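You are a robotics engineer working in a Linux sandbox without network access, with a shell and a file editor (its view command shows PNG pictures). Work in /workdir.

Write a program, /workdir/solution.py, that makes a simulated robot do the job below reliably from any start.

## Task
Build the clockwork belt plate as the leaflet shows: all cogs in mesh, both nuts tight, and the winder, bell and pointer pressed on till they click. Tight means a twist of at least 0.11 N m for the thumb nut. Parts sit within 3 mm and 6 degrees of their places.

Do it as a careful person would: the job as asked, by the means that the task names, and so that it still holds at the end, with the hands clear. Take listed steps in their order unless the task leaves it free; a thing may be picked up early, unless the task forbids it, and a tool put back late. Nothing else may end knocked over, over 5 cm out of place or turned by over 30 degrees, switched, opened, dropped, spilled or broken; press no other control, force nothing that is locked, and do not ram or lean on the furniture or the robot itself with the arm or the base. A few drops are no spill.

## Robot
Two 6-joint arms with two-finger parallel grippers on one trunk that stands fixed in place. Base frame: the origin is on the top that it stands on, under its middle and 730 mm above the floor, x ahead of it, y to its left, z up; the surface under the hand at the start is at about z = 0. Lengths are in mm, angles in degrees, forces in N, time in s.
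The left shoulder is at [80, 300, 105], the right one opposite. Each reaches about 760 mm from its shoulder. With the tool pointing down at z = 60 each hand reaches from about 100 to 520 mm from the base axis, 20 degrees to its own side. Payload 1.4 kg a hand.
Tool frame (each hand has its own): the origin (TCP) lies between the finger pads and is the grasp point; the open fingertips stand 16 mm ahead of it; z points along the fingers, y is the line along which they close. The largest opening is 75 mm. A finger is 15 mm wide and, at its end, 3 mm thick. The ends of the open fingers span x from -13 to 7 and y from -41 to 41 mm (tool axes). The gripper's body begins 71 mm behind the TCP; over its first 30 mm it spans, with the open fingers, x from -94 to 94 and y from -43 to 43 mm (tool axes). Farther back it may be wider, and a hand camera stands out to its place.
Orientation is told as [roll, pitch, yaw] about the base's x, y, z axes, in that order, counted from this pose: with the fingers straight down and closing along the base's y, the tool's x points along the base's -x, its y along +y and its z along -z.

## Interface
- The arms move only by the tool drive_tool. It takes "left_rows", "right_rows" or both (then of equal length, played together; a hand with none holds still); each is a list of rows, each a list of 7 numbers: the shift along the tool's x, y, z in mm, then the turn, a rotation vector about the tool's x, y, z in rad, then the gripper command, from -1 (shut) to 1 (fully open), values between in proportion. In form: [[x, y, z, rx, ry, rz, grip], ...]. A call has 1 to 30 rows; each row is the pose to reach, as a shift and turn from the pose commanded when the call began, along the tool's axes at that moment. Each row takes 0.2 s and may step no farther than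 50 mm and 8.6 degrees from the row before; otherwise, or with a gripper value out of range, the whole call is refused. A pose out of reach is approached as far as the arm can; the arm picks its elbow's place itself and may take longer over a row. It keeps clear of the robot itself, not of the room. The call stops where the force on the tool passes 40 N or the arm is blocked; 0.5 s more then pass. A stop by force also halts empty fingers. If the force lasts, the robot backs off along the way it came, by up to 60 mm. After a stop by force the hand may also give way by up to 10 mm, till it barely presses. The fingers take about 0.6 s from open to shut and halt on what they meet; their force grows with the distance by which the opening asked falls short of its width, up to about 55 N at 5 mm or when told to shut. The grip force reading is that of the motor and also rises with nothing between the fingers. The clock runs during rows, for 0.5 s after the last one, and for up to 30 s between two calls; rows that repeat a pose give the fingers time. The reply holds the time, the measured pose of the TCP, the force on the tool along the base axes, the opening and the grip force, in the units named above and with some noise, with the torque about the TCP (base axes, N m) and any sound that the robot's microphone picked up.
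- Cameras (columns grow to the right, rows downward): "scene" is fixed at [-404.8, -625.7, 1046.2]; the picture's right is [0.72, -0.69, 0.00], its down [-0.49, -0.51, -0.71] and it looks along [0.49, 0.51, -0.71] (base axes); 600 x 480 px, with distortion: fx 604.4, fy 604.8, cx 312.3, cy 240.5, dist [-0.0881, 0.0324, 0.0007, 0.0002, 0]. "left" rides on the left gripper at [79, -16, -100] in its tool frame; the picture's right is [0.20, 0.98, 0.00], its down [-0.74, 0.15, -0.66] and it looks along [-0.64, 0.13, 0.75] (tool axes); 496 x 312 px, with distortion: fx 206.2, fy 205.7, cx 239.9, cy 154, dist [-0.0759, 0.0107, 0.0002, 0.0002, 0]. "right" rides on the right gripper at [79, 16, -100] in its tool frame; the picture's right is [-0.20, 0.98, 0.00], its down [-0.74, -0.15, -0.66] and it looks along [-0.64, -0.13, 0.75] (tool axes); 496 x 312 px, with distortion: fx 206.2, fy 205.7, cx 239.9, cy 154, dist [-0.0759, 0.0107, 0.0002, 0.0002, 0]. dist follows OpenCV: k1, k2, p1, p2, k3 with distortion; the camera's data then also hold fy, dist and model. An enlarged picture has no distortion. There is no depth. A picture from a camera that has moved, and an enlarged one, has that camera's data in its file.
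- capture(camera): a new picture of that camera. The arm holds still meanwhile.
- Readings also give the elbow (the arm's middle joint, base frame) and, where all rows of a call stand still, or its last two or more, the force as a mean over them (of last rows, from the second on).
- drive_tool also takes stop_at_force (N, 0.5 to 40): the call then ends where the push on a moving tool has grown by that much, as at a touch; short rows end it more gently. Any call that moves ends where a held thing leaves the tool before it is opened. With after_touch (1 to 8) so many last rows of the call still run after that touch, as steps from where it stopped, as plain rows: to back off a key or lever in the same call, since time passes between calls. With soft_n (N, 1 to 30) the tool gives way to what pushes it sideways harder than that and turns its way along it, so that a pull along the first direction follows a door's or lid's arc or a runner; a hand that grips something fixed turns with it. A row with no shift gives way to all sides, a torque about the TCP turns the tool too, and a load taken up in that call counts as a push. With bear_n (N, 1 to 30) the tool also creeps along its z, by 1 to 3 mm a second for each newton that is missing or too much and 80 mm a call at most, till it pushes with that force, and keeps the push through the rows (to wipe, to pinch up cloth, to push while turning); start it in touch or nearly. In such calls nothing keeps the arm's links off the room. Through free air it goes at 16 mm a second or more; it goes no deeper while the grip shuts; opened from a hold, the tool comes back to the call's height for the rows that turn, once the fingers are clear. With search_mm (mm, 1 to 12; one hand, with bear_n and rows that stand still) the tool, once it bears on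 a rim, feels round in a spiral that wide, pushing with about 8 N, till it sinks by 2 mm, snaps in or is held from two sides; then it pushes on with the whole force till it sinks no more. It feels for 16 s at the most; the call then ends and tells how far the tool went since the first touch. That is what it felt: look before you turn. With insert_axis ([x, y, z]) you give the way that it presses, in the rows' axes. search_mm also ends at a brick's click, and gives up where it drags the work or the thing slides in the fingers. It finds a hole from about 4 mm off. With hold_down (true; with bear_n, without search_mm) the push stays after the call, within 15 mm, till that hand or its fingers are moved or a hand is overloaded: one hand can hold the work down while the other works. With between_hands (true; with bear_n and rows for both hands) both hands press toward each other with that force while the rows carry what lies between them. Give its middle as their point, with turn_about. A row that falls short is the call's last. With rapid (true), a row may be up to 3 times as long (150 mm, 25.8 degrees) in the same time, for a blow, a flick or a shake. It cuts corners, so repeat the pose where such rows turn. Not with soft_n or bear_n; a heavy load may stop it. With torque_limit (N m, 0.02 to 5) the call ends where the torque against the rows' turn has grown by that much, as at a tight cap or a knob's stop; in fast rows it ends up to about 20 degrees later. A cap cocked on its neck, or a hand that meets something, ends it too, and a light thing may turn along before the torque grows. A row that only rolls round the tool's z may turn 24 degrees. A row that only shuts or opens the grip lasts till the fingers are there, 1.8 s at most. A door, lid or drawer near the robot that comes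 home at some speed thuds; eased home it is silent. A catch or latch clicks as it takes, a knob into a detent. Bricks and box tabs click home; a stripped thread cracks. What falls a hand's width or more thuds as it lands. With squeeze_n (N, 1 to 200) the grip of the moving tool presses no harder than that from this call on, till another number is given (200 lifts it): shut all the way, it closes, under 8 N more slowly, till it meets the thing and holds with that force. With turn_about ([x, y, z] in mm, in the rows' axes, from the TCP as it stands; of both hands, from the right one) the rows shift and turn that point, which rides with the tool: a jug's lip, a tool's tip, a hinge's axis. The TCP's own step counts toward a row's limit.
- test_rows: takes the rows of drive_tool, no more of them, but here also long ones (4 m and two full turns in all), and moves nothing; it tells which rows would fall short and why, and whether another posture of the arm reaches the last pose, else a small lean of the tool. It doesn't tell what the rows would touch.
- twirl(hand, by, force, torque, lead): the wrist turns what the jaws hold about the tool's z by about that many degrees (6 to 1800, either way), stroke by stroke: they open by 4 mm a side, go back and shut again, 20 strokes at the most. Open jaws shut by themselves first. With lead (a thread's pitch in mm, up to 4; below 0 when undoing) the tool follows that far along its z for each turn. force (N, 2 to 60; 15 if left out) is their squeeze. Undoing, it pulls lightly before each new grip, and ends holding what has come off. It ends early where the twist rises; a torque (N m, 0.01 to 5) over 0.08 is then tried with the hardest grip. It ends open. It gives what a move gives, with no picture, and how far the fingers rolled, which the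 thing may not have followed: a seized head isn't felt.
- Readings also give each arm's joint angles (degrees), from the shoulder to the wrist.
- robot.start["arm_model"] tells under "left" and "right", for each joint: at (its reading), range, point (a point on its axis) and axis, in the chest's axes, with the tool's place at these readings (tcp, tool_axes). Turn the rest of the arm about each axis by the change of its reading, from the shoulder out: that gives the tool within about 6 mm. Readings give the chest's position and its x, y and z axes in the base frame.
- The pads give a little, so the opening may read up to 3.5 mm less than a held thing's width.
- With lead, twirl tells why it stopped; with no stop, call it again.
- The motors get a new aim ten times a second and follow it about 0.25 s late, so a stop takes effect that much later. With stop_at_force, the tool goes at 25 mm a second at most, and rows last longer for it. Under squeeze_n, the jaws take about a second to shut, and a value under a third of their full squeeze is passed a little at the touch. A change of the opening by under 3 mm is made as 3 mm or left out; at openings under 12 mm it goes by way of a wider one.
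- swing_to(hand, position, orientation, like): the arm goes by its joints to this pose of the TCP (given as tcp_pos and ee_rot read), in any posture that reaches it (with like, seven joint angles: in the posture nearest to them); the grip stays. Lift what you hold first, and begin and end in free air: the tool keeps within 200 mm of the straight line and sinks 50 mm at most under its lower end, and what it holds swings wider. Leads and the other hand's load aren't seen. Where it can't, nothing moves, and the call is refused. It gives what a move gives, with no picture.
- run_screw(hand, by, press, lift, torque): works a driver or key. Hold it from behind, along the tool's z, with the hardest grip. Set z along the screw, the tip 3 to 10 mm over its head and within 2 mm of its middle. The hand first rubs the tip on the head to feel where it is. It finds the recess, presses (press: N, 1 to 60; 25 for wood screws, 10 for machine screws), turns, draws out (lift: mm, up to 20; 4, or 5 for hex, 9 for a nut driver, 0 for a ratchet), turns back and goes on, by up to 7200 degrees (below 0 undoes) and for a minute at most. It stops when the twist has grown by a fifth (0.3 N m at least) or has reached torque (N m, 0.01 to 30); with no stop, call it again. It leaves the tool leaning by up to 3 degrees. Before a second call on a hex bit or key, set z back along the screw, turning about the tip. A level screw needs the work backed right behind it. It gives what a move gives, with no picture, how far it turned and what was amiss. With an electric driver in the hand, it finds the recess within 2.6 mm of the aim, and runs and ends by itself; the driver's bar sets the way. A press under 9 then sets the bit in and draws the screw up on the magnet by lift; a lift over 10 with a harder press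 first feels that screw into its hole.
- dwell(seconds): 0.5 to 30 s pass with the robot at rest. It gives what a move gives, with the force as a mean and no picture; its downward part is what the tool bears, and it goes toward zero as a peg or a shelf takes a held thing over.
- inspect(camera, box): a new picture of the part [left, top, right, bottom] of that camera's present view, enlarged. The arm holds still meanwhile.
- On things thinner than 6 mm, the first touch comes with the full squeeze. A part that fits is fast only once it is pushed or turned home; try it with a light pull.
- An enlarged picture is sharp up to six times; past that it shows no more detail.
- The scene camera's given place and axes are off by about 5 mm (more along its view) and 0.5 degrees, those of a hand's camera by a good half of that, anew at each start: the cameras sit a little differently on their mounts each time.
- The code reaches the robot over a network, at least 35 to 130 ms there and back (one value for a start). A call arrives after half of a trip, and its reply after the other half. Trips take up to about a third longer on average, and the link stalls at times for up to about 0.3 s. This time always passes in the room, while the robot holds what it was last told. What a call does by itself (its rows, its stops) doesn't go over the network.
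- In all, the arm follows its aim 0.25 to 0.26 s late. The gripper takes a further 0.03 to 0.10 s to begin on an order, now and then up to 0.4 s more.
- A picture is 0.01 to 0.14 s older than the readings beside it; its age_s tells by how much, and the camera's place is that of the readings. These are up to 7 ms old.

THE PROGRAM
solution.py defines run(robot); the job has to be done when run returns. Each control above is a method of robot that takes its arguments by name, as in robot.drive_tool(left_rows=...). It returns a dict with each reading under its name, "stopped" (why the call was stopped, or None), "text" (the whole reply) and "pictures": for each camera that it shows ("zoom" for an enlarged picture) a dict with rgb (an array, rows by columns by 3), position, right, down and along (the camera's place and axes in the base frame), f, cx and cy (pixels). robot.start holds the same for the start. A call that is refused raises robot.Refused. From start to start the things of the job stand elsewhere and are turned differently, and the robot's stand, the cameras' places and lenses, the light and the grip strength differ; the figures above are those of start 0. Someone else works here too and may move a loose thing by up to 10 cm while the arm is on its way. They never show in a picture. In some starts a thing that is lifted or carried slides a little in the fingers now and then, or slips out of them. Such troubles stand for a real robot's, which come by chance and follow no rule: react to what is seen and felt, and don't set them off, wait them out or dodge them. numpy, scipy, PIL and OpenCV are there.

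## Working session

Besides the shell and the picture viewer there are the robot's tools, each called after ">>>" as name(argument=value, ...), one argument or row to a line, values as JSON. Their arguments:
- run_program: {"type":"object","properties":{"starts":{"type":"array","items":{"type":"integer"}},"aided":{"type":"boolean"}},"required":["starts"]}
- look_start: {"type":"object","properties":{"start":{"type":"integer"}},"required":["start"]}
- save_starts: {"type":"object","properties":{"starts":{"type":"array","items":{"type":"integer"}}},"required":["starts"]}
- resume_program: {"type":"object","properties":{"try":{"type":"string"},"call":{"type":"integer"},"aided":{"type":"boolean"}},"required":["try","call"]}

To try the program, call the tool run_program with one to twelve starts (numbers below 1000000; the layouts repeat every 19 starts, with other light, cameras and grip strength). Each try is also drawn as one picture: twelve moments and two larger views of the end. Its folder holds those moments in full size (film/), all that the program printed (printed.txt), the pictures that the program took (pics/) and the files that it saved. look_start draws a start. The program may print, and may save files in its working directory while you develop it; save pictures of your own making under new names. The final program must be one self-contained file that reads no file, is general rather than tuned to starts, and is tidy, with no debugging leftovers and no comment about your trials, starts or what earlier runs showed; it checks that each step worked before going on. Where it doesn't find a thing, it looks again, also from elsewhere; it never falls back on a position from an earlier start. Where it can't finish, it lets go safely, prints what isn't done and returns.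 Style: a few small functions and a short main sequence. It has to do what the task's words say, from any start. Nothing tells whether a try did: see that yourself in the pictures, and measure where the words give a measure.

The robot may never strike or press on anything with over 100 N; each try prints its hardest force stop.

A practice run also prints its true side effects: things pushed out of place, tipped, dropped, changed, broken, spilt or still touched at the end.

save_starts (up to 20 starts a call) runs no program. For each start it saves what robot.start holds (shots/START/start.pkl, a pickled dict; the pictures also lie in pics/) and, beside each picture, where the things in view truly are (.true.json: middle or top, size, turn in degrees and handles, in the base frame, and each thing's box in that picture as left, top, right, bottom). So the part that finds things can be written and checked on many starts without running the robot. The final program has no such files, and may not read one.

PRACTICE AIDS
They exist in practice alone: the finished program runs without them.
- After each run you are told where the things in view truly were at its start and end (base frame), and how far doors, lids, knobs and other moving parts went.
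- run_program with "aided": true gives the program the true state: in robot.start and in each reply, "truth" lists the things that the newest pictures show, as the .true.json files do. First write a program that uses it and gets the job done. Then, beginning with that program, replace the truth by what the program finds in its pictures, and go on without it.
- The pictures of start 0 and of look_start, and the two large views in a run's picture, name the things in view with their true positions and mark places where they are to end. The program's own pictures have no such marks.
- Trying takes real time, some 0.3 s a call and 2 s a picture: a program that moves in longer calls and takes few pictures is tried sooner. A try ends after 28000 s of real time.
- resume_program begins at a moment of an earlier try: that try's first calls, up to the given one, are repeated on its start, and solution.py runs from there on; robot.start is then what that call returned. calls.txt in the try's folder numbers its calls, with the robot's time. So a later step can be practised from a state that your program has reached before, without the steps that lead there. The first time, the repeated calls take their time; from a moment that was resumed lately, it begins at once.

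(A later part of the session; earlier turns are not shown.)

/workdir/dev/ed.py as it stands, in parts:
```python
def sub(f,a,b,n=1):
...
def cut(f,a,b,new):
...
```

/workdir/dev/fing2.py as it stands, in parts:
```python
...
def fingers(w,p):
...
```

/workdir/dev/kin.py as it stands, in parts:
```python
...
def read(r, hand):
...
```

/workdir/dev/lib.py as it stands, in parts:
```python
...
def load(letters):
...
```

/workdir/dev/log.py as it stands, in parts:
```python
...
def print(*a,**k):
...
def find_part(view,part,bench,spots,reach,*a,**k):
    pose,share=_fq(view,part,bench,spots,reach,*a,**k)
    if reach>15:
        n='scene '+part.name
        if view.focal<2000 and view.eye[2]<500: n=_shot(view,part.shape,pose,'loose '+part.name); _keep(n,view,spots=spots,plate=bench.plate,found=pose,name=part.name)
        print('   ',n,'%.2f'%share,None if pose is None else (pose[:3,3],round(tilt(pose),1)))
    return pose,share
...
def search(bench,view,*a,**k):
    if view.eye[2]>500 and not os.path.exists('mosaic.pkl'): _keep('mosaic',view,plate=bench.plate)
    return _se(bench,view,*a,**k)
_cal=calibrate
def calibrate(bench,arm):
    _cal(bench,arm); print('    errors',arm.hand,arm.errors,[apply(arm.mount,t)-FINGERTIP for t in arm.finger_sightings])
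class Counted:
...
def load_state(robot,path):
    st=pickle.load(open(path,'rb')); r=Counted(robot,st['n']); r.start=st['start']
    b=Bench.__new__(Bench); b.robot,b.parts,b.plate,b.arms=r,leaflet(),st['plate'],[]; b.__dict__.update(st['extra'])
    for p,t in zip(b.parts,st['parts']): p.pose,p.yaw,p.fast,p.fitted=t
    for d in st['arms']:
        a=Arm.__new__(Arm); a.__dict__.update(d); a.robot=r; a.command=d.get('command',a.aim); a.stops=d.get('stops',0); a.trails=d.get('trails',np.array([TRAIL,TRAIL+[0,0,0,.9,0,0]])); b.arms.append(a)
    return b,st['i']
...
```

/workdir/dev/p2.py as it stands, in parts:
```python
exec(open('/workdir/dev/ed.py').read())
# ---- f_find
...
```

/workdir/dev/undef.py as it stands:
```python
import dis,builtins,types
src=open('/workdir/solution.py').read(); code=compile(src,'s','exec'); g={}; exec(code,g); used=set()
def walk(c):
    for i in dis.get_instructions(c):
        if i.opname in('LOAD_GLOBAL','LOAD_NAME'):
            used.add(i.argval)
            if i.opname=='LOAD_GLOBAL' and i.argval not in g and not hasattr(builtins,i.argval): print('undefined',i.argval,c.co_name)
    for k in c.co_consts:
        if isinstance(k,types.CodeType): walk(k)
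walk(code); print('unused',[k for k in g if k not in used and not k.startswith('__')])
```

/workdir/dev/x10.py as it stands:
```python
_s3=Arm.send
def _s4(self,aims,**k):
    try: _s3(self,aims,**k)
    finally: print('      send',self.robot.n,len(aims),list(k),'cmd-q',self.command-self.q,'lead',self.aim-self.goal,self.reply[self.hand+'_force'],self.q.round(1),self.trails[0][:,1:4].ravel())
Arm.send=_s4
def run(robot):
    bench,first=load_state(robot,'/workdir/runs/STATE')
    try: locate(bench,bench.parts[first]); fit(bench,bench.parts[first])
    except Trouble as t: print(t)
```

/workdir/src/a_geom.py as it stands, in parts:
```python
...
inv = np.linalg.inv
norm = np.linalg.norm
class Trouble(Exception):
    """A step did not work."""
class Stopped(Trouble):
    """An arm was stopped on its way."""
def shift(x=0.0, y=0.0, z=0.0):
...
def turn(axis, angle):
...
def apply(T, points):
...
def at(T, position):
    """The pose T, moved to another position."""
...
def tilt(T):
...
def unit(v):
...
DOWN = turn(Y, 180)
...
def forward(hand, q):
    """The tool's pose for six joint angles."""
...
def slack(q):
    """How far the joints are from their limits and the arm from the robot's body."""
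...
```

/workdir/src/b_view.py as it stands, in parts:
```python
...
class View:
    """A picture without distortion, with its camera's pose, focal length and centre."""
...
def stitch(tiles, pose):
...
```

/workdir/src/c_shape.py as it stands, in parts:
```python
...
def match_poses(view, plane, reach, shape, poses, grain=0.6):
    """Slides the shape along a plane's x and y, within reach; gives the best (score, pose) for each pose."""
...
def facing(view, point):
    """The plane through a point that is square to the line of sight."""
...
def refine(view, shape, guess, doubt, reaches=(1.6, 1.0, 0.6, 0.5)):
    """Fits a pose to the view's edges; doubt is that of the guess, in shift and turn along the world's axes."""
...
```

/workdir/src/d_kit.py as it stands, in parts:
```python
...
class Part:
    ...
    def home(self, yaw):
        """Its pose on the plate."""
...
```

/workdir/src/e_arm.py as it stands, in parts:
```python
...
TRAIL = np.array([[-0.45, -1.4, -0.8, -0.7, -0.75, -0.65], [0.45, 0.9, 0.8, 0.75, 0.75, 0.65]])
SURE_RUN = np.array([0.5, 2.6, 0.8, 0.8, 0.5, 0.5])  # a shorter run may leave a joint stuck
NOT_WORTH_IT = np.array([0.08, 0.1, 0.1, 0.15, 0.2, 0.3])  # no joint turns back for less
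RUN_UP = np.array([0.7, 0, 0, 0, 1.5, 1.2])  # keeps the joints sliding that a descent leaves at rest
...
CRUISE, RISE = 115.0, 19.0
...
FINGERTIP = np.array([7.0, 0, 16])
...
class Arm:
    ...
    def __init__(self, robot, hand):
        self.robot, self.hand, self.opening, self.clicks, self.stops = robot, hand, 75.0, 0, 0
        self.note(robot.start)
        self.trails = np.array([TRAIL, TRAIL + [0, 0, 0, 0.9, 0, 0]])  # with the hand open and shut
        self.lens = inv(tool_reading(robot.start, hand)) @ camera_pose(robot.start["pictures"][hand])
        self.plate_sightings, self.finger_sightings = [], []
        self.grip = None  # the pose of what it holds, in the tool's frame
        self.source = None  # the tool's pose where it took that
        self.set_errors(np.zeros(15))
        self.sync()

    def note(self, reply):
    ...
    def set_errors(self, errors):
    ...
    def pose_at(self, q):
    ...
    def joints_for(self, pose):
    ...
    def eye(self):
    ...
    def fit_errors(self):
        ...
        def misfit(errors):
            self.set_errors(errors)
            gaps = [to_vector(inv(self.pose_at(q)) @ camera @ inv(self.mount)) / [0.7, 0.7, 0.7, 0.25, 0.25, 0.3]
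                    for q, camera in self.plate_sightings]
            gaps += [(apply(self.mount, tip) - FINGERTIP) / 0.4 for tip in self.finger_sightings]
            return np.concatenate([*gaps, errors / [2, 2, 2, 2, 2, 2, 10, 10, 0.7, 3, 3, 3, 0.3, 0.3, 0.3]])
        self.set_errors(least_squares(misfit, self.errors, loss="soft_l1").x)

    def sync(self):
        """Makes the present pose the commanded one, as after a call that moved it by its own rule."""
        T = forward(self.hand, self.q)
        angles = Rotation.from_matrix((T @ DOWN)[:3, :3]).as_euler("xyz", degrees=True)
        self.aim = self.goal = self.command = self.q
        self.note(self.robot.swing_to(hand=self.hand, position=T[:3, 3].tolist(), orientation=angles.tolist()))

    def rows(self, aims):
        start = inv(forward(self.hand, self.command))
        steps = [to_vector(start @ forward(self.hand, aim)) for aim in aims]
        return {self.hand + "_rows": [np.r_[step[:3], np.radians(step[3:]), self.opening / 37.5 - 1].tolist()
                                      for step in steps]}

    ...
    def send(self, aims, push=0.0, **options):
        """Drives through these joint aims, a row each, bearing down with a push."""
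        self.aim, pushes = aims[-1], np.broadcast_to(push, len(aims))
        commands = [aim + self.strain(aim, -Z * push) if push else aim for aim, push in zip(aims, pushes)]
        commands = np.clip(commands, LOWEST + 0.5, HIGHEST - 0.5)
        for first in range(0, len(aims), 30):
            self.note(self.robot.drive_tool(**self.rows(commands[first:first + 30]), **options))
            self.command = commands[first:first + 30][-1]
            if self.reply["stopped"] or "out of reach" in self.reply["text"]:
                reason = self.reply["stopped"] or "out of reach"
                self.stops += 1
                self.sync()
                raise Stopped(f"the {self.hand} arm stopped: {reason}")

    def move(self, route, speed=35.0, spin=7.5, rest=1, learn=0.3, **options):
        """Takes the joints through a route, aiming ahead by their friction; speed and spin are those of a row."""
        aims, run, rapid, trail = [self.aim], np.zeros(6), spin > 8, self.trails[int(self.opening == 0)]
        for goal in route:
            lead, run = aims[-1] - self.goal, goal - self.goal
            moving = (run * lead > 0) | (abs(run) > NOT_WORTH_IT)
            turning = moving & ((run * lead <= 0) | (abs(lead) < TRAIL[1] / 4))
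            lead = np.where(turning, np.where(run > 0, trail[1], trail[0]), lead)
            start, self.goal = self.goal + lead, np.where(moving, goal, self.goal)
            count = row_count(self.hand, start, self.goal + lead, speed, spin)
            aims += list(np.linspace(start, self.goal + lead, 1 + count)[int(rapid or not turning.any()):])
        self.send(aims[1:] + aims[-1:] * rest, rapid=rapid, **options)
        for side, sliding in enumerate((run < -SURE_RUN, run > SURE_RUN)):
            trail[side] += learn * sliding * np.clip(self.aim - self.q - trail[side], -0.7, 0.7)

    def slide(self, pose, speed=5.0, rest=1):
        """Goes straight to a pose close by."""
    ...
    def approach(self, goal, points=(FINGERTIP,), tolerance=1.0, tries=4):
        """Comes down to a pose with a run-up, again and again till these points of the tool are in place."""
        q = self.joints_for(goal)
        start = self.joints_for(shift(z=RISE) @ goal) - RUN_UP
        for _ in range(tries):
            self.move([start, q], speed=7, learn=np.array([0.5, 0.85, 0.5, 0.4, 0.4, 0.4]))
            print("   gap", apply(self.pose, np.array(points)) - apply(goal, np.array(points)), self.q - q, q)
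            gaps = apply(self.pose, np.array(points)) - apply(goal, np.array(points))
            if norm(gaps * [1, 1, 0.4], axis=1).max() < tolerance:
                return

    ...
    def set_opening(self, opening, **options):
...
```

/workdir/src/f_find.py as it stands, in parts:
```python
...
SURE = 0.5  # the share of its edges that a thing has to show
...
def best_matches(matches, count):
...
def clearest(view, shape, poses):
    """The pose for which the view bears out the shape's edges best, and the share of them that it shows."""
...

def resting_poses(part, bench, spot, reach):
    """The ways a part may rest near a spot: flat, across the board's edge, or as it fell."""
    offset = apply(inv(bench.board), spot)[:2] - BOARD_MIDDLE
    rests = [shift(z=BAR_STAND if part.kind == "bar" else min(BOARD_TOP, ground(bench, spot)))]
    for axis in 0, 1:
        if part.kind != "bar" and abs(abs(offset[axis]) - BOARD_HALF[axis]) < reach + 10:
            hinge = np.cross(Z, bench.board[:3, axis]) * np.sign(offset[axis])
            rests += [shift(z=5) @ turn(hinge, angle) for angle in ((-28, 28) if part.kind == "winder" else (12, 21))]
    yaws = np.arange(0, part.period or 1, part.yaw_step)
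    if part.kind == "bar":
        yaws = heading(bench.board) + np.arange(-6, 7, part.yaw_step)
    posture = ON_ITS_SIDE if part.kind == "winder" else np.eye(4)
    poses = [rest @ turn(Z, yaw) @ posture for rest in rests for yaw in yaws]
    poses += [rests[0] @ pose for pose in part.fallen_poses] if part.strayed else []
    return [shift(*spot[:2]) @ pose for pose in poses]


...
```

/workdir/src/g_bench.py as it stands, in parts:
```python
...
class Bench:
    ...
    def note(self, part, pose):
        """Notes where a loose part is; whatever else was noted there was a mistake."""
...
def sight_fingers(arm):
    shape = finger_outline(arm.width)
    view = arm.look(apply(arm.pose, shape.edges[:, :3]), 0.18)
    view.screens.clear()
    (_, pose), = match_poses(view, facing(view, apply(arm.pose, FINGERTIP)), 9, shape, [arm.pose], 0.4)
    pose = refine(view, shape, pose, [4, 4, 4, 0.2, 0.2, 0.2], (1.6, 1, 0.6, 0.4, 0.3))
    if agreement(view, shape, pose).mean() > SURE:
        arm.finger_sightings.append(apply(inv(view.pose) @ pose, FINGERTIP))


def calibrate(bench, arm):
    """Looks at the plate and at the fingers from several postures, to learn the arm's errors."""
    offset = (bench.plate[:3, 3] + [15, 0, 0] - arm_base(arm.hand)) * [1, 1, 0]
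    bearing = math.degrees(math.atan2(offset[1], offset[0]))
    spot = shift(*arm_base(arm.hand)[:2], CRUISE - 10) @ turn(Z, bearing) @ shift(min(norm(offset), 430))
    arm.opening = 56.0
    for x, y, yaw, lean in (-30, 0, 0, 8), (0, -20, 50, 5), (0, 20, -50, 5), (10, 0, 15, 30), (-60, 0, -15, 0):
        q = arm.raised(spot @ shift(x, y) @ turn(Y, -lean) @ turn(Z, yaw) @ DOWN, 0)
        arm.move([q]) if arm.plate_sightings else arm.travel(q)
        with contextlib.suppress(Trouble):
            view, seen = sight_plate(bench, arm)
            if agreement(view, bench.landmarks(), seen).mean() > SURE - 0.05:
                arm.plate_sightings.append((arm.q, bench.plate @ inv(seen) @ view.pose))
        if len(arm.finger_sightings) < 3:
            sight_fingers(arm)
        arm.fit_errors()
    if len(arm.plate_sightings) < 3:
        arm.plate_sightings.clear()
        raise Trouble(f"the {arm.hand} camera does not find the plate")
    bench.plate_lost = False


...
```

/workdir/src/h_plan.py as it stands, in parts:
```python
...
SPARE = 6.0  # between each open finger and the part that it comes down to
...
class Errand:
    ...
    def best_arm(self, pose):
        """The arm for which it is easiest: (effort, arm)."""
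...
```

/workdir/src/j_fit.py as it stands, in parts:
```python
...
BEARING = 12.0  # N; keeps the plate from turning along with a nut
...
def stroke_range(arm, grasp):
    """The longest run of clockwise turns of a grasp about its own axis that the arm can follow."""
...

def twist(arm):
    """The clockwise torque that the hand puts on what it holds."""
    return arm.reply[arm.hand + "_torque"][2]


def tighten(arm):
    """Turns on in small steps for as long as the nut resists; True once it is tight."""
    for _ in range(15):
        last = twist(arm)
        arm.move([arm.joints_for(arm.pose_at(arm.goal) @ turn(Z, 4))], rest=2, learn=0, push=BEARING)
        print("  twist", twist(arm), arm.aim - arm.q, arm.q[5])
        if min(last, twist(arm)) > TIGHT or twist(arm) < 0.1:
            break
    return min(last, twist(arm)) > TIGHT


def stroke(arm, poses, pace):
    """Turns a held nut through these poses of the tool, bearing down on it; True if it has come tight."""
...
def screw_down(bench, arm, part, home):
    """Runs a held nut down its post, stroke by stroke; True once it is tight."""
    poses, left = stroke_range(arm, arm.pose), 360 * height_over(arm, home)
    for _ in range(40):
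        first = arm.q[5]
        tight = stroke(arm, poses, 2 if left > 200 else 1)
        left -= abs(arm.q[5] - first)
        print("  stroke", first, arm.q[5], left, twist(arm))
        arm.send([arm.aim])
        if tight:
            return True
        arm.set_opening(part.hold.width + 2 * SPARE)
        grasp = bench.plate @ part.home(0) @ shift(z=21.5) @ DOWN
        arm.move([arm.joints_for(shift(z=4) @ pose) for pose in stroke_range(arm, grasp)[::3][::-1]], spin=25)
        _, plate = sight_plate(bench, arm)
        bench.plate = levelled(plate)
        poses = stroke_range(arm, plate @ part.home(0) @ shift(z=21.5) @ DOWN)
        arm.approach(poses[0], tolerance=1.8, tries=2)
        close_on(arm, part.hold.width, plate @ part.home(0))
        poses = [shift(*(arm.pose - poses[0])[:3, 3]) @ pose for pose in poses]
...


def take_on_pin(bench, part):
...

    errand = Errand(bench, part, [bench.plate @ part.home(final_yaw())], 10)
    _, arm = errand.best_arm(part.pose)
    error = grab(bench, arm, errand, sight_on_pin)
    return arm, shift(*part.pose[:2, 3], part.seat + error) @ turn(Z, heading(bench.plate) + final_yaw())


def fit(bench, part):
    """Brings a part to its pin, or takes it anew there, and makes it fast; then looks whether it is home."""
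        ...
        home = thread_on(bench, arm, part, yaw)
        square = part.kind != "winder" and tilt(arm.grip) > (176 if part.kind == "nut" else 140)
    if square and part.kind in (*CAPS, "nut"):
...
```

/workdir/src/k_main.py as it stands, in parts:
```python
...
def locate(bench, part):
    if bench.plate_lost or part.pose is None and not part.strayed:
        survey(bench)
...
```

View /workdir/view/a.png

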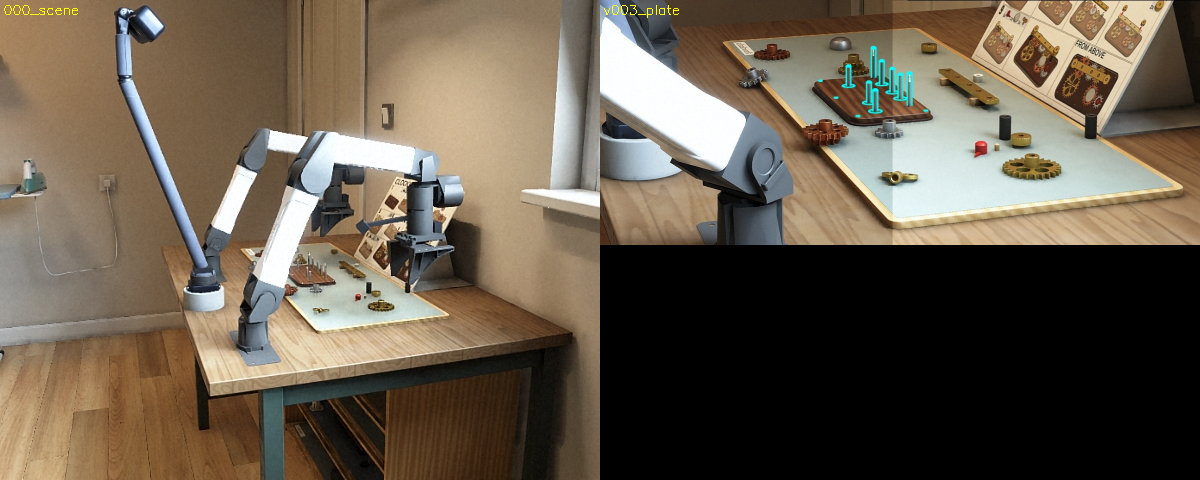

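```bash
cd /workdir; cp -r src src_old6; cat dev/ed.py; cat > /tmp/e.py <<'E'
exec(open('/workdir/dev/ed.py').read())
cut('e','    def sync(self):','    def rows(self, aims):','''    def anchor(self, command):
        """Commands a posture outright: rows only tell steps, whose errors add up."""
        T = forward(self.hand, command)
        angles = Rotation.from_matrix((T @ DOWN)[:3, :3]).as_euler("xyz", degrees=True)
        with contextlib.suppress(self.robot.Refused):
            self.note(self.robot.swing_to(hand=self.hand, position=T[:3, 3].tolist(), orientation=angles.tolist()))
            self.command = command

    def sync(self):
        """Makes the present posture the one that is aimed at."""
        self.aim = self.goal = self.q
        self.anchor(self.q)

''')
sub('e','''        self.set_errors(np.zeros(15))
        self.sync()''','''        self.set_errors(np.zeros(15))
        self.command = self.q
        self.sync()''')
cut('e','            self.note(self.robot.drive_tool(','    def move(self','''            try:
                self.note(self.robot.drive_tool(**self.rows(commands[first:first + 30]), **options))
                reason = self.reply["stopped"] or "out of reach" * ("out of reach" in self.reply["text"])
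                self.command = self.q if reason else commands[first:first + 30][-1]
            except self.robot.Refused as refusal:
                reason = refusal
            if reason:
                self.stops += 1
                self.sync()
                raise Stopped(f"the {self.hand} arm stopped: {reason}")

''')
sub('e','''        start = self.joints_for(shift(z=RISE) @ goal) - RUN_UP
''','''        start = self.joints_for(shift(z=RISE) @ goal) - RUN_UP
        self.anchor(self.command)
''')
sub('e','self.plate_sightings, self.finger_sightings = [], []','self.plate_sightings = []\n        self.fingers = SURE, None  # the share of their edges that was seen at best, and their tip in the camera\'s frame')
sub('e','''            gaps += [(apply(self.mount, tip) - FINGERTIP) / 0.4 for tip in self.finger_sightings]
''','''            if self.fingers[1] is not None:
                gaps.append((apply(self.mount, self.fingers[1]) - FINGERTIP) / 0.25)
''')
cut('g','    (_, pose), = match_poses(view, facing(view, apply(arm.pose, FINGERTIP))','def calibrate(','''    plane = facing(view, apply(arm.pose, FINGERTIP))
    guesses = [shift(*step * plane[:3, 2]) @ arm.pose for step in range(-12, 13, 3)]
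    pose, share = clearest(view, shape, [refine(view, shape, pose, [4, 4, 4, 0.2, 0.2, 0.2], (1.6, 1, 0.6, 0.4, 0.3))
                                         for pose in best_matches(match_poses(view, plane, 11, shape, guesses, 0.4), 3)])
    if share > arm.fingers[0]:
        arm.fingers = share, apply(inv(view.pose) @ pose, FINGERTIP)


''')
sub('g','if len(arm.finger_sightings) < 3:','if arm.fingers[0] < 0.85:')
sub('f','def resting_poses(part, bench, spot, reach):','def resting_poses(part, bench, spot, reach, sight):')
sub('f','''    yaws = np.arange(0, part.period or 1, part.yaw_step)
''','''    if norm(sight) > 400:  # seen edge-on from afar, it would look like any straight line
        rests[1:] = [rest for rest in rests[1:] if unit(sight) @ rest[:3, 2] > 0.25]
    yaws = np.arange(0, part.period or 1, part.yaw_step)
''')
sub('f','resting_poses(part, bench, spot, reach)\n','resting_poses(part, bench, spot, reach, view.eye - spot)\n')
sub('k','part.pose is None and not part.strayed:','part.pose is None and not part.strayed and len(bench.missed) < 3:')
sub('j','''        last = twist(arm)
        arm.move([arm.joints_for(arm.pose_at(arm.goal) @ turn(Z, 4))], rest=2, learn=0, push=BEARING)
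''','''        last, q = twist(arm), arm.joints_for(arm.pose_at(arm.goal) @ turn(Z, 4))
        if slack(q) < 1:
            return False
        arm.move([q], rest=2, learn=0, push=BEARING)
''')
s=open('/workdir/dev/log.py').read()
s=s.replace("[apply(arm.mount,t)-FINGERTIP for t in arm.finger_sightings]","arm.fingers")
s=s.replace("if view.eye[2]>500 and","if norm(view.eye-bench.plate[:3,3])>600 and").replace("view.focal<2000 and view.eye[2]<500","view.focal<2000 and norm(view.eye-bench.plate[:3,3])<600")
s=s.replace("a.stops=d.get('stops',0);","a.stops=d.get('stops',0); a.fingers=d.get('fingers',(SURE,None));")
open('/workdir/dev/log.py','w').write(s)
s=open('/workdir/dev/x10.py').read()
s=s.replace("def run(","_st=stroke; _K=[0]\ndef stroke(*a):\n    _K[0]+=1\n    if _K[0]>6: raise Trouble('enough')\n    return _st(*a)\ndef run(")
open('/workdir/dev/x10.py','w').write(s)
E
python3 /tmp/e.py; ./res.sh 032_start109 11 12 x10; python3 dev/undef.py; cat dev/t_search.py | head -30
cat > /tmp/b.py <<'E'
exec(open('/workdir/dev/lib.py').read())
from PIL import Image
d='/workdir/runs/032_start100'
st=pickle.load(open(d+'/state00.pkl','rb'))
fs=sorted(glob.glob(d+'/pics/*_zoom.json'),key=lambda f:int(f.split('/')[-1].split('_')[0]))[:20]
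T=[]
for f in fs:
    j=json.load(open(f)); print(f[-14:],j['position'],j['f'],j['cx'],j['cy'])
E
python3 /tmp/b.py
```

```text
def sub(f,a,b,n=1):
    import glob; f=glob.glob(f'/workdir/src/{f}_*.py')[0] if len(f)==1 else f
    s=open(f).read(); assert a in s,(f,a); open(f,'w').write(s.replace(a,b) if n==0 else s.replace(a,b,n))
def cut(f,a,b,new):
    import glob; f=glob.glob(f'/workdir/src/{f}_*.py')[0] if len(f)==1 else f
    s=open(f).read(); i=s.index(a); j=s.index(b,i) if b else len(s); open(f,'w').write(s[:i]+new+s[j:])
== step 11 thumb nut: call 480, 2418 s, sim 781
unused ['run', 'save_state', 'truth']
exec(open('/workdir/dev/lib.py').read())
if __name__=='__main__':
  for run in sys.argv[1:]:
    n=int(run.split('start')[1]); v,d=loadview(f'/workdir/runs/{run}/mosaic.pkl'); tb=layout(n%19)
    b=layout(n%19); b.plate=b.board=d['plate']
    for p in b.parts: p.pose=None
    t=time.time(); cover(v,b.plate,b.landmarks().edges)
    search(b,v,b.parts,[apply(b.board,s) for s in grid(*SEARCH_AREA,90)])
    out=[]
    for p in b.parts:
        tr=[q for q in tb.parts if q.name==p.name and q.pose is not None]
        if p.pose is None: out.append(p.name+' NONE'); continue
        e=min([norm((centre(p,p.pose)-centre(q,q.pose))[:2]) for q in tr] or [999])
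        if p.kind=='winder': e=min([norm((centre(p,p.pose)-apply(q.pose@inv(ON_ITS_SIDE),0*Z))[:2]) for q in tr] or [999])
        if e>17 or tilt(p.pose)%102>5 and tilt(p.pose)<97: out.append('%s e%.0f z%.0f t%.0f'%(p.name,e,p.pose[2,3],tilt(p.pose)))
    print(run,'%.0fs'%(time.time()-t),out,flush=True)
/007_zoom.json [-187.6, -1451.6, 468.7] 1548.8 209.7 81.3
/008_zoom.json [-187.6, -1451.6, 468.7] 3615.1 313.9 50.6
/009_zoom.json [-187.6, -1451.6, 468.7] 2594.2 547.6 45.2
/010_zoom.json [-187.6, -1451.6, 468.7] 2592.2 -22.6 45.1
/014_zoom.json [220.4, 193.0, 190.7] 704.6 478.3 535.7
/015_zoom.json [220.4, 193.0, 190.7] 768.6 491.7 268.7
/016_zoom.json [220.4, 193.0, 190.7] 713.5 68.6 538.9
/017_zoom.json [220.4, 193.0, 190.7] 777.8 58.2 269.1
/018_zoom.json [220.4, 193.0, 190.7] 657.4 252.7 190.1
/021_zoom.json [246.6, 95.2, 204.0] 440.1 199.2 354.3
/022_zoom.json [246.7, 95.2, 204.0] 460.1 198.5 198.3
/023_zoom.json [246.8, 95.2, 204.1] 699.7 240.5 193.9
/025_zoom.json [301.1, 248.6, 195.7] 598.2 291.7 475.4
/027_zoom.json [301.2, 248.7, 195.7] 639.2 293.0 229.4
/028_zoom.json [301.2, 248.7, 195.7] 699.7 240.5 193.9
/030_zoom.json [223.8, 171.1, 159.7] 479.8 322.1 386.3
/031_zoom.json [223.8, 171.0, 159.7] 447.4 -95.3 381.4
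/034_zoom.json [212.5, 224.3, 202.2] 765.5 426.6 415.9
/035_zoom.json [212.5, 224.3, 202.2] 791.4 429.4 125.8
/036_zoom.json [212.5, 224.3, 202.2] 764.7 53.3 415.7
```

```bash
cd /workdir; cat > /tmp/b.py <<'E'
exec(open('/workdir/dev/lib.py').read())
from PIL import Image
d='/workdir/runs/032_start100'
st=pickle.load(open(d+'/state00.pkl','rb'))
T=[]
for n in '009','010':
    j=json.load(open(f'{d}/pics/{n}_zoom.json')); j['rgb']=np.array(Image.open(f'{d}/pics/{n}_zoom.png').convert('RGB')); T.append(j)
v=View(*stitch(T,st['extra']['scene']))
pickle.dump(dict(png=cv2.imencode('.png',v.rgb)[1],pose=v.pose,focal=v.focal,centre=v.centre,screens=[],plate=st['extra']['board']),open(d+'/mosaic.pkl','wb'))
E
python3 /tmp/b.py; (OMP_NUM_THREADS=1 python3 dev/t_search.py 032_start100 032_start109 032_start105 032_start103 > /tmp/ts.txt 2>&1 &)
```

```text
(no output)
```

>>> resume_program(
  try="032_start109",
  call=480,
)

```text
start 109: the program ran to its end; ended at 879 s after 61 calls; force stops 0; side effects: cw nut1 is still touched; picture: runs/036_start109/film.png
truly, at the start (base frame, mm): belt plate middle [317.0, 100.0, 36.0], turned -90.0 degrees; large gold cog middle [345.0, -75.0, 18.0], turned 36.0 degrees; copper double cog middle [463.0, -92.0, 22.0], turned -79.0 degrees; middle silver cog middle [265.0, 270.0, 17.0], turned 22.0 degrees; gold double cog middle [345.0, 265.0, 22.0], turned 92.0 degrees; single copper cog middle [300.0, 394.0, 18.0], turned 15.0 degrees; small silver cog middle [267.0, -191.0, 18.0], turned -85.0 degrees; cream collar middle [525.0, 345.0, 14.0], turned 8.0 degrees; bridge bar middle [455.0, 100.0, 22.0], turned -90.0 degrees; black pillar middle [393.0, 384.0, 23.0], turned -2.0 degrees; black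 pillar middle [355.0, -207.0, 23.0], turned 125.0 degrees; thumb nut middle [438.0, 404.0, 16.0], turned -131.0 degrees; thumb nut middle [217.0, -188.0, 16.0], turned -146.0 degrees; butterfly winder middle [537.0, -150.0, 10.0], turned -103.0 degrees; silver bell middle [208.0, 362.0, 18.0], turned 27.0 degrees; red pointer middle [405.0, -218.0, 16.0], turned -177.0 degrees
truly, at the end (base frame, mm): belt plate middle [315.0, 102.0, 36.0], turned -89.0 degrees; large gold cog middle [302.0, 156.0, 29.0], turned 62.0 degrees; copper double cog middle [347.0, 152.0, 33.0], turned -62.0 degrees; middle silver cog middle [348.0, 106.0, 38.0], turned -11.0 degrees; gold double cog middle [348.0, 74.0, 33.0], turned 73.0 degrees; single copper cog middle [304.0, 65.0, 29.0], turned -75.0 degrees; small silver cog middle [300.0, 25.0, 29.0], turned -52.0 degrees; bridge bar middle [348.0, 113.0, 49.0], turned -89.0 degrees; black pillar middle [347.0, 189.0, 33.0], turned -32.0 degrees; black pillar middle [348.0, 37.0, 33.0], turned 155.0 degrees; thumb nut middle [347.0, 189.0, 58.0], turned 167.0 degrees; thumb nut middle [349.0, 37.0, 64.0], turned 5.0 degrees; butterfly winder middle [538.0, -151.0, 10.0], turned -103.0 degrees; silver bell middle [208.0, 362.0, 18.0], turned 27.0 degrees; red pointer middle [405.0, -218.0, 16.0], turned -177.0 degrees; green project board middle [370.0, 100.0, 10.0], turned -90.0 degrees
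```

```bash
cd /workdir; cat /tmp/ts.txt; grep -v plate runs/036_start109/log.txt | sed 's/   */ /g' | grep -A1 'send [0-9]* [0-9]* ..rapid.. \|gap\|stroke' | grep -v "\[\] cmd\|push" | cut -c1-200 | tail -36
```

```text
032_start100 50s ['large gold cog NONE', 'copper double cog NONE', 'gold double cog NONE', 'middle silver cog NONE', 'single copper cog NONE', 'small silver cog NONE', 'butterfly winder NONE']
032_start109 39s ['butterfly winder e12 z6 t73']
032_start105 37s ['copper double cog e498 z9 t0', 'single copper cog e523 z6 t21']
032_start103 37s ['gold double cog e5 z5 t18', 'black pillar NONE']
 v002_held_thumb_nut 0.80 [ 1.77 0.89 -0. -0.65 0.33 1.7 ]
 send 495 20 ['rapid'] cmd-q [ 0.28 0.85 -0.91 0.65 0.2 0.76] lead [ 0.39 0.9 -0.8 1.65 0.61 0.77] [-2.3, -2.9, -2.0] [ 43.4 37. 60. 82.8 88.8 104.1] [-1.38 -0.97 -1.72 1.12 1.1 0.74]
 send 497 7 ['rapid'] cmd-q [ 0.32 -1.79 1.58 -1.37 0.57 0.59] lead [ 0.78 -1.4 2.31 -2.1 0.77 0.77] [3.0, 2.3, 1.3] [ 43.8 36.9 65.6 76.5 88.6 104.3] [-1.38 -0.97 -1.72 1.12 1.1 0.74]
 gap [[-2.23 1.85 -6.23]] [ 0.46 0.39 0.72 -0.74 0.2 0.18] [ 43.32 36.53 64.88 77.23 88.4 104.12]
 v003_held_thumb_nut 0.75 [-0.01 0.01 -0.01 0.03 -0.1 0.84]
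 send 501 9 ['rapid'] cmd-q [ 0.42 -1.59 1.48 -1.82 0.62 0.72] lead [ 0.78 -1.4 1.96 -1.82 0.69 0.77] [1.9, 1.7, 2.0] [ 44.7 35.8 67.6 76.1 88.6 105.7] [-1.38 -0.97 -1.72 1.12 1.1 0.74]
 gap [[-3.48 0.08 -3.56]] [ 0.36 0.19 0.47 -0. 0.07 0.06] [ 44.32 35.64 67.16 76.14 88.49 105.63]
 send 502 9 ['rapid'] cmd-q [ 0.41 -1.29 0.73 -1.18 0.58 0.63] lead [ 0.48 -1.4 1.72 -1.82 0.66 0.71] [2.0, 2.6, 0.8] [ 44.4 35.5 68.2 75.5 88.6 105.7] [-1.38 -0.97 -1.72 1.12 1.1 0.74]
 gap [[-1.23 -0.84 -3.69]] [ 0.07 -0.11 0.99 -0.64 0.08 0.08] [ 44.32 35.64 67.16 76.14 88.49 105.63]
 send 503 9 ['rapid'] cmd-q [ 0.41 -1.38 1.2 -1.17 0.41 0.52] lead [ 0.45 -1.4 1.37 -1.57 0.63 0.68] [1.4, 1.0, -0.7] [ 44.4 35.6 67.3 75.7 88.7 105.8] [-1.38 -0.97 -1.72 1.12 1.1 0.74]
 gap [[ 1.11 0.45 -0.71]] [ 0.04 -0.02 0.17 -0.4 0.22 0.16] [ 44.32 35.64 67.16 76.14 88.49 105.63]
 send 504 4 ['rapid'] cmd-q [ 0.37 -1.3 0.74 -1. 0.36 0.39] lead [ 0.45 -1.4 1.37 -1.57 0.63 0.68] [2.2, 0.7, 0.5] [ 44.4 35.5 69.3 74.1 88.7 105.9] [-1.38 -0.97 -1.72 1.12 1.1 0.74]
 send 506 2 ['rapid'] cmd-q [ 0.37 -1.34 1.06 -1.29 0.36 0.39] lead [ 0.45 -1.4 1.37 -1.57 0.63 0.68] [2.3, 0.8, 0.1] [ 44.4 35.6 69.2 74.2 88.7 105.9] [-1.38 -0.97 -1.72 1.12 1.1 0.74]
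 depth [6.25] 5.085559931293496 [ 0.25 -0.24]
--
 stroke 105.91130601931418 111.81560151190902 2035.160587509209 0.01
--
 send 513 5 ['rapid'] cmd-q [ 0.17 1.91 -2.35 1.42 0.05 -1.99] lead [ 0.44 1.12 -0.97 0.74 -0.75 -0.81] [-3.1, -2.8, -1.2] [45.8 49.2 45.2 84.6 87.4 43.3] [-1.38 -0.97 -1.72 1.12 1.1 0.74]
 send 517 9 ['rapid'] cmd-q [ 0.35 -1.61 0.48 -0.53 0.78 0.68] lead [ 0.36 -1.38 1.1 -1.72 0.66 0.78] [3.7, 3.5, 1.4] [45.5 49.9 45.9 82.9 88. 42.4] [-1.38 -1.18 -1.72 1.33 1.1 0.94]
 gap [[ 1.61 2.38 -4.64]] [ 0.01 0.23 0.62 -1.19 -0.12 0.1 ] [45.45 49.71 45.29 84.09 88.15 42.29]
 send 518 9 ['rapid'] cmd-q [ 0.26 -1.92 1.24 -1.21 0.6 0.57] lead [ 0.35 -1.38 0.79 -1.44 0.71 0.74] [3.9, 3.3, 1.5] [45.5 50.2 44.8 83.9 88.3 42.5] [-1.38 -1.18 -1.44 1.33 0.79 0.94]
 gap [[ 1.34 2. -2.41]] [ 0.09 0.54 -0.45 -0.23 0.11 0.17] [45.45 49.71 45.29 84.09 88.15 42.29]
--
 stroke 42.63932024168532 109.82158497255642 1967.978322778338 -0.01
--
 send 524 5 ['rapid'] cmd-q [ 0.11 1.21 -1.14 0.76 0.16 -1.08] lead [ 0.31 1.33 -1.18 0.94 0.71 -1.02] [-2.7, -2.3, -0.3] [45.7 49.8 44.3 85.2 88.7 42.3] [-1.38 -1.18 -1.35 1.33 1.02 0.94]
 send 528 9 ['rapid'] cmd-q [ 0.16 -1.49 0.34 -0.69 0.55 0.37] lead [ 0.25 -1.38 1.02 -1.35 0.66 0.67] [2.5, 2.9, 0.6] [45.5 50. 45.8 83.5 88.3 42.5] [-1.38 -1.16 -1.35 1.3 1.02 0.89]
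 gap [[-0.09 0.62 -3.84]] [ 0.09 0.11 0.68 -0.66 0.12 0.31] [45.4 49.86 45.12 84.12 88.15 42.21]
--
 stroke 42.498662502092145 109.59947165152435 1900.8775136289057 0.03
--
 send 534 5 ['rapid'] cmd-q [ 0.31 1.13 -0.72 0.72 0.33 -1.9 ] lead [ 0.2 1.3 -1.16 0.89 0.66 -1.04] [-2.8, -3.6, -2.0] [45.3 50.1 43.6 85.4 88.5 43. ] [-1.38 -1.16 -1.09 1.3 0.68 0.89]
 send 538 9 ['rapid'] cmd-q [ 0.5 -0.11 1.93 -0.58 1. 0.44] lead [ 0.24 -1.38 0.68 -1.09 0.62 0.55] [3.6, 3.0, 5.6] [45.2 49.6 42. 84.5 87.8 42.3] [-1.38 -1.03 -1.09 1.25 0.68 0.84]
 gap [[ 6.09 5.19 14.01]] [-0.26 -1.27 -1.25 -0.5 -0.39 0.11] [45.48 50.84 43.3 84.96 88.15 42.23]
 send 539 9 ['rapid'] cmd-q [0.59 0.38 1.44 0.46 1.26 0.56] lead [ 0.37 -1.38 1.03 -0.89 0.77 0.51] [3.2, 3.4, 6.4] [45.3 49.1 42.9 83.6 87.7 42.2] [-1.38 -1.03 -0.89 1.25 1.03 0.84]
 gap [[ 6.36 6.18 14.04]] [-0.22 -1.76 -0.41 -1.34 -0.49 -0.06] [45.48 50.84 43.3 84.96 88.15 42.23]
```

```bash
cd /workdir; cat > /tmp/e.py <<'E'
exec(open('/workdir/dev/ed.py').read())
sub('j','''def twist(arm):''','''def over_nut(plate, part):
    return plate @ part.home(0) @ shift(z=21.5) @ DOWN


def driver(bench, part):
    """The arm that has the longest stroke at a nut."""
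    return max(bench.arms, key=lambda arm: len(stroke_range(arm, over_nut(bench.plate, part)))
               - 6 * arm.parked - 2 * min(arm.stops, 3))


def twist(arm):''')
sub('j','''        arm.set_opening(part.hold.width + 2 * SPARE)
        grasp = bench.plate @ part.home(0) @ shift(z=21.5) @ DOWN
        arm.move([arm.joints_for(shift(z=4) @ pose) for pose in stroke_range(arm, grasp)[::3][::-1]], spin=25)
''','''        arm.set_opening(part.hold.width + 3 * SPARE)
        way_back = stroke_range(arm, over_nut(bench.plate, part))[::3][::-1]
        arm.move([arm.joints_for(shift(z=4) @ pose) for pose in way_back], spin=25, learn=0)
''')
sub('j','stroke_range(arm, plate @ part.home(0) @ shift(z=21.5) @ DOWN)','stroke_range(arm, over_nut(plate, part))')
sub('j','    _, arm = errand.best_arm(part.pose)\n','    arm = driver(bench, part) if part.kind == "nut" else errand.best_arm(part.pose)[1]\n')
sub('j','''def fit(bench, part):''','''def can_finish(bench, arm, part):
    """Whether the grip that brought a part to its pin also serves to make it fast."""
    if part.kind == "nut":
        return tilt(arm.grip) > 176 and arm is driver(bench, part)
    return part.kind != "winder" and tilt(arm.grip) > 140


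def fit(bench, part):''')
sub('j','square = part.kind != "winder" and tilt(arm.grip) > (176 if part.kind == "nut" else 140)','square = can_finish(bench, arm, part)')
sub('e','''self.trails = np.array([TRAIL, TRAIL + [0, 0, 0, 0.9, 0, 0]])  # with the hand open and shut''','''self.trails = np.array([TRAIL, TRAIL + [0, 0, 0, 0.9, 0, 0]])  # with the hand open and shut''')
sub('e','''            trail[side] += learn * sliding * np.clip(self.aim - self.q - trail[side], -0.7, 0.7)
''','''            trail[side] += learn * sliding * np.clip(self.aim - self.q - trail[side], -0.7, 0.7)
        trail[:] = np.clip(trail, TRAIL - LEEWAY, TRAIL + LEEWAY)
''')
sub('e','SURE_RUN =','LEEWAY = np.array([0.3, 0.6, 0.7, 1.2, 0.5, 0.5])  # more than this comes from a touch, not from friction\nSURE_RUN =')
E
python3 /tmp/e.py; for d in runs/032_*; do echo $d $(grep -B1 "^  check" $d/log.txt | grep -A1 winder | tail -1 | awk '{printf "%.2f %.1f", $2,$6}') '|' $(grep -A1 pin_red_pointer $d/log.txt | tail -1 | awk '{printf "%.2f %.1f", $2,$6}'); done; sed -n '/step 14/,$p' runs/032_start105/log.txt | cut -c1-150;  sed -n '/step 14/,$p' runs/032_start104/log.txt | grep -v gap | cut -c1-150
```

```text
runs/032_start100 0.65 0.2 | 0.80 -88.0
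runs/032_start101 0.70 0.6 | 0.78 -88.5
runs/032_start102 0.61 -0.5 | 0.60 -89.6
runs/032_start103 0.65 0.1 | 0.79 -89.3
runs/032_start104 0.69 -0.1 | 0.72 -89.4
runs/032_start105 0.61 -0.5 | 0.66 -84.7
runs/032_start106 |
runs/032_start107 0.70 0.1 | 0.75 -89.7
runs/032_start108 0.68 0.5 | 0.80 -90.0
runs/032_start109 0.66 -0.5 |
runs/032_start110 0.66 0.6 |
runs/032_start111 0.64 0.2 | 0.74 -89.8
== step 14 red pointer: call 727, 3553 s, sim 1106
red pointer [430.55 273.64   8.72] left 3.780976322557321
    v165_loose_red_pointer 0.82 (array([428.61, 275.41,  10.62]), 0.4)
  loose [428.37 275.49  10.83] 1.8299333323382836
   gap [[1.25 1.4  0.85]] [-0.08 -0.58  0.69 -0.89  0.33 -0.18] [  8.81  25.36  94.92  57.94  88.66 -78.24]
   gap [[ 3.38 -0.42  0.97]] [-0.06 -0.05 -0.21 -0.52 -0.07  0.16] [  8.81  25.36  94.92  57.94  88.66 -78.24]
   gap [[ 0.29 -2.23  2.3 ]] [ 0.47 -0.41  0.1  -0.08  0.27  0.26] [  8.81  25.36  94.92  57.94  88.66 -78.24]
   gap [[ 1.21 -0.41  2.01]] [-0.04 -0.29 -0.1  -0.09 -0.13  0.17] [  8.81  25.36  94.92  57.94  88.66 -78.24]
    v166_held_red_pointer 0.78 [ 0.52 -4.3  -4.57 -1.05  1.04 -3.54]
   gap [[0.83 0.79 0.99]] [-0.04 -0.28  0.12 -0.09  0.26 -0.11] [45.18 19.78 90.78 65.92 89.26 -7.24]
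    v167_held_red_pointer 0.81 [-0.03 -0.01  0.01 -0.13  0.    0.  ]
    v168_plate 0.64 [305.45 140.67  -0.35  -0.44   0.17   4.92] 861
   gap [[ 0.12 -0.17  3.02]] [-0.03 -0.23 -0.4   0.45 -0.03  0.18] [45.   19.21 92.25 64.73 88.93 -7.2 ]
   gap [[ 0.86  0.51 -0.67]] [-0.17 -0.11  0.28 -0.35 -0.07 -0.35] [45.   19.21 92.25 64.73 88.93 -7.2 ]
   gap [[-1.04  0.1   1.33]] [ 0.11 -0.2  -0.03  0.25 -0.02  0.02] [45.   19.21 92.25 64.73 88.93 -7.2 ]
  depth [1.46 1.46] 1.0583887611389997 [-0.99  0.48]
    v169_held_red_pointer 0.85 [ 0.04  0.   -0.01  0.2   0.03  0.02]
    v170_plate 0.67 [305.19 141.02   0.33  -0.34   0.88   4.93] 852
  entry 2.9901081244439434 1.7846339531514204 0.8131824980371722 1.201937151133703
   gap [[-0.71  0.04  0.6 ]] [ 0.   -0.45  0.42 -0.28 -0.16 -0.05] [45.16 19.58 91.29 65.63 89.18 -7.07]
    v171_held_red_pointer 0.83 [ 0.6  -0.52 -1.06 -0.09 -0.02 -0.  ]
    v172_plate 0.63 [305.77 139.87   0.    -0.59   0.26   4.77] 871
   gap [[ 0.73 -1.26  2.54]] [ 0.14 -0.37 -0.15 -0.06  0.16  0.13] [44.92 19.53 91.92 64.75 88.67 -7.44]
   gap [[0.82 1.02 0.95]] [-0.25 -0.53  0.44 -0.37 -0.03  0.03] [44.92 19.53 91.92 64.75 88.67 -7.44]
   gap [[ 1.18 -0.46  1.95]] [-0.09 -0.17 -0.26  0.08 -0.04 -0.2 ] [44.92 19.53 91.92 64.75 88.67 -7.44]
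  depth [8.91] 8.801187266524323 [ 0.03 -0.09]
    v173_held_red_pointer 0.74 [-1.12  0.7   0.84 -2.09  1.32 -0.17]
    v174_plate 0.66 [305.28 140.19  -0.08  -0.61   0.56   4.88] 770
  entry 8.681088677225311 7.979339296582964 0.460432048715709 2.4632337969791944
  press 8 0.6391545609957419 [-0.54  0.35] 0.0058566560902319695 [-1.1, 1.0, 5.2]
  press 14 -0.05617375600109398 [-0.65  0.09] 0.10651391193135458 [-0.3, 1.1, 11.5]
  press 18 -0.5612085472136741 [-0.89 -0.23] 0.10363460582523513 [0.1, 1.7, 14.4]
    ! 767 drive_tool None ['heard: snap']
  press 22 -1.843926608376961 [-0.7  -0.24] 0.1077591409460969 [-0.2, 1.1, 18.9]
    v175_plate 0.65 [307.1  139.46   0.8   -0.52   0.32   4.85] 892
    v176_pin_red_pointer 0.66 [-1.42  0.54  2.92 -0.19 -0.42  5.21]
  check 0.6641421 1.173491670532865 0.7292076421297454 0.46097514980713455 -84.67998018467286
All parts are fitted.
== step 15 : call 775, 3745 s, sim 1184
== step 14 red pointer: call 697, 3577 s, sim 1033
red pointer [505.52  81.33   9.05] left 6.939712183598925
    v161_loose_red_pointer 0.83 (array([508.01,  77.84,  11.68]), 0.8)
  loose [507.96  77.81  11.81] 2.8108779541748916
    v162_held_red_pointer 0.84 [-0.39 -0.52 -0.83 -0.46  0.11 -5.51]
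    v163_held_red_pointer 0.66 [ 0.07 -0.11  0.03  0.39 -0.58 -0.2 ]
    v164_plate 0.77 [330.44 169.03   0.59  -0.28   0.16  -1.82] 533
  depth [9.05] 9.329654984357283 [-0.04 -1.07]
    v165_held_red_pointer 0.63 [-0.01  0.1   0.02  0.11  0.45 -0.37]
    v166_plate 0.83 [330.64 169.2    0.86  -0.17   0.09  -1.81] 449
  entry 8.0828390405396 9.394043293817965 0.45194461594314334 0.6124372481488934
  press 8 0.6064283991619206 [-1.1  -0.83] -0.12433625936030525 [-0.4, 0.3, 5.1]
  press 14 -0.5128244424196211 [-1.57 -1.05] -0.11408768734107012 [-0.4, 1.6, 10.9]
  press 18 -1.0097247502962574 [-1.95 -1.52] -0.21410146773468555 [0.5, 0.7, 14.3]
  press 22 -2.179489877347571 [-1.89 -1.7 ] -0.2161013596829685 [-0.3, 0.9, 17.6]
  press 26 -3.024975201222027 [-2.14 -2.17] -0.22041768804364156 [-0.5, 1.5, 21.3]
  press 29 -3.498843021778562 [-2.56 -2.14] -0.22269307556692264 [-0.1, 1.4, 23.7]
    v167_plate 0.78 [332.46 168.02   0.95  -0.3   -0.21  -1.72] 459
    v168_pin_red_pointer 0.68 [-0.39  0.52  2.29 -0.59  0.99 -1.28]
  check 0.6754891 1.8653291816873685 0.43371645250768104 1.1472632736799557 -91.3497497163523
Setback: the red pointer has not gone home.
    v169_plate 0.63 [329.57 170.21   0.4   -0.16   0.88  -1.59] 1228
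    v170_pin_red_pointer 0.75 [-0.33  0.12  2.66  0.98 -0.37  2.4 ]
  check 0.75274736 1.945690614799465 0.23899183436442611 1.0501220423226387 -88.95080177516591
    v171_plate 0.67 [328.22 168.8    0.53  -0.37   0.63  -1.88] 753
    v172_pin_red_pointer 0.77 [ 0.44 -0.55  0.65  0.87 -0.81 -0.48]
  check 0.76692605 1.4380268309041944 0.2564629980355915 1.1842934698075573 -89.4401788366946
  press 8 0.3475234916691434 [ 1.14 -0.59] 0.4645769136177906 [-1.5, 2.7, 8.0]
  press 14 -0.9140415564118598 [ 0.8  -1.06] 0.4623196179545742 [-1.9, 2.4, 14.5]
  press 18 -1.3119265432349039 [ 0.8  -1.25] 0.4622790523554686 [-0.8, 1.3, 16.6]
    ! 749 drive_tool None ['heard: snap']
  press 22 -2.639991495171138 [ 0.54 -1.3 ] 0.45848143644986644 [-1.2, 1.6, 20.6]
    v173_plate 0.65 [331.48 166.91   0.8   -0.54   0.22  -1.76] 786
    v174_pin_red_pointer 0.72 [-0.39  0.38  2.01  0.78 -0.65  0.16]
  check 0.71649206 1.1638165549932562 0.2843475417264667 1.0196486222349566 -89.38558881121183
All parts are fitted.
== step 15 : call 757, 3823 s, sim 1126
```

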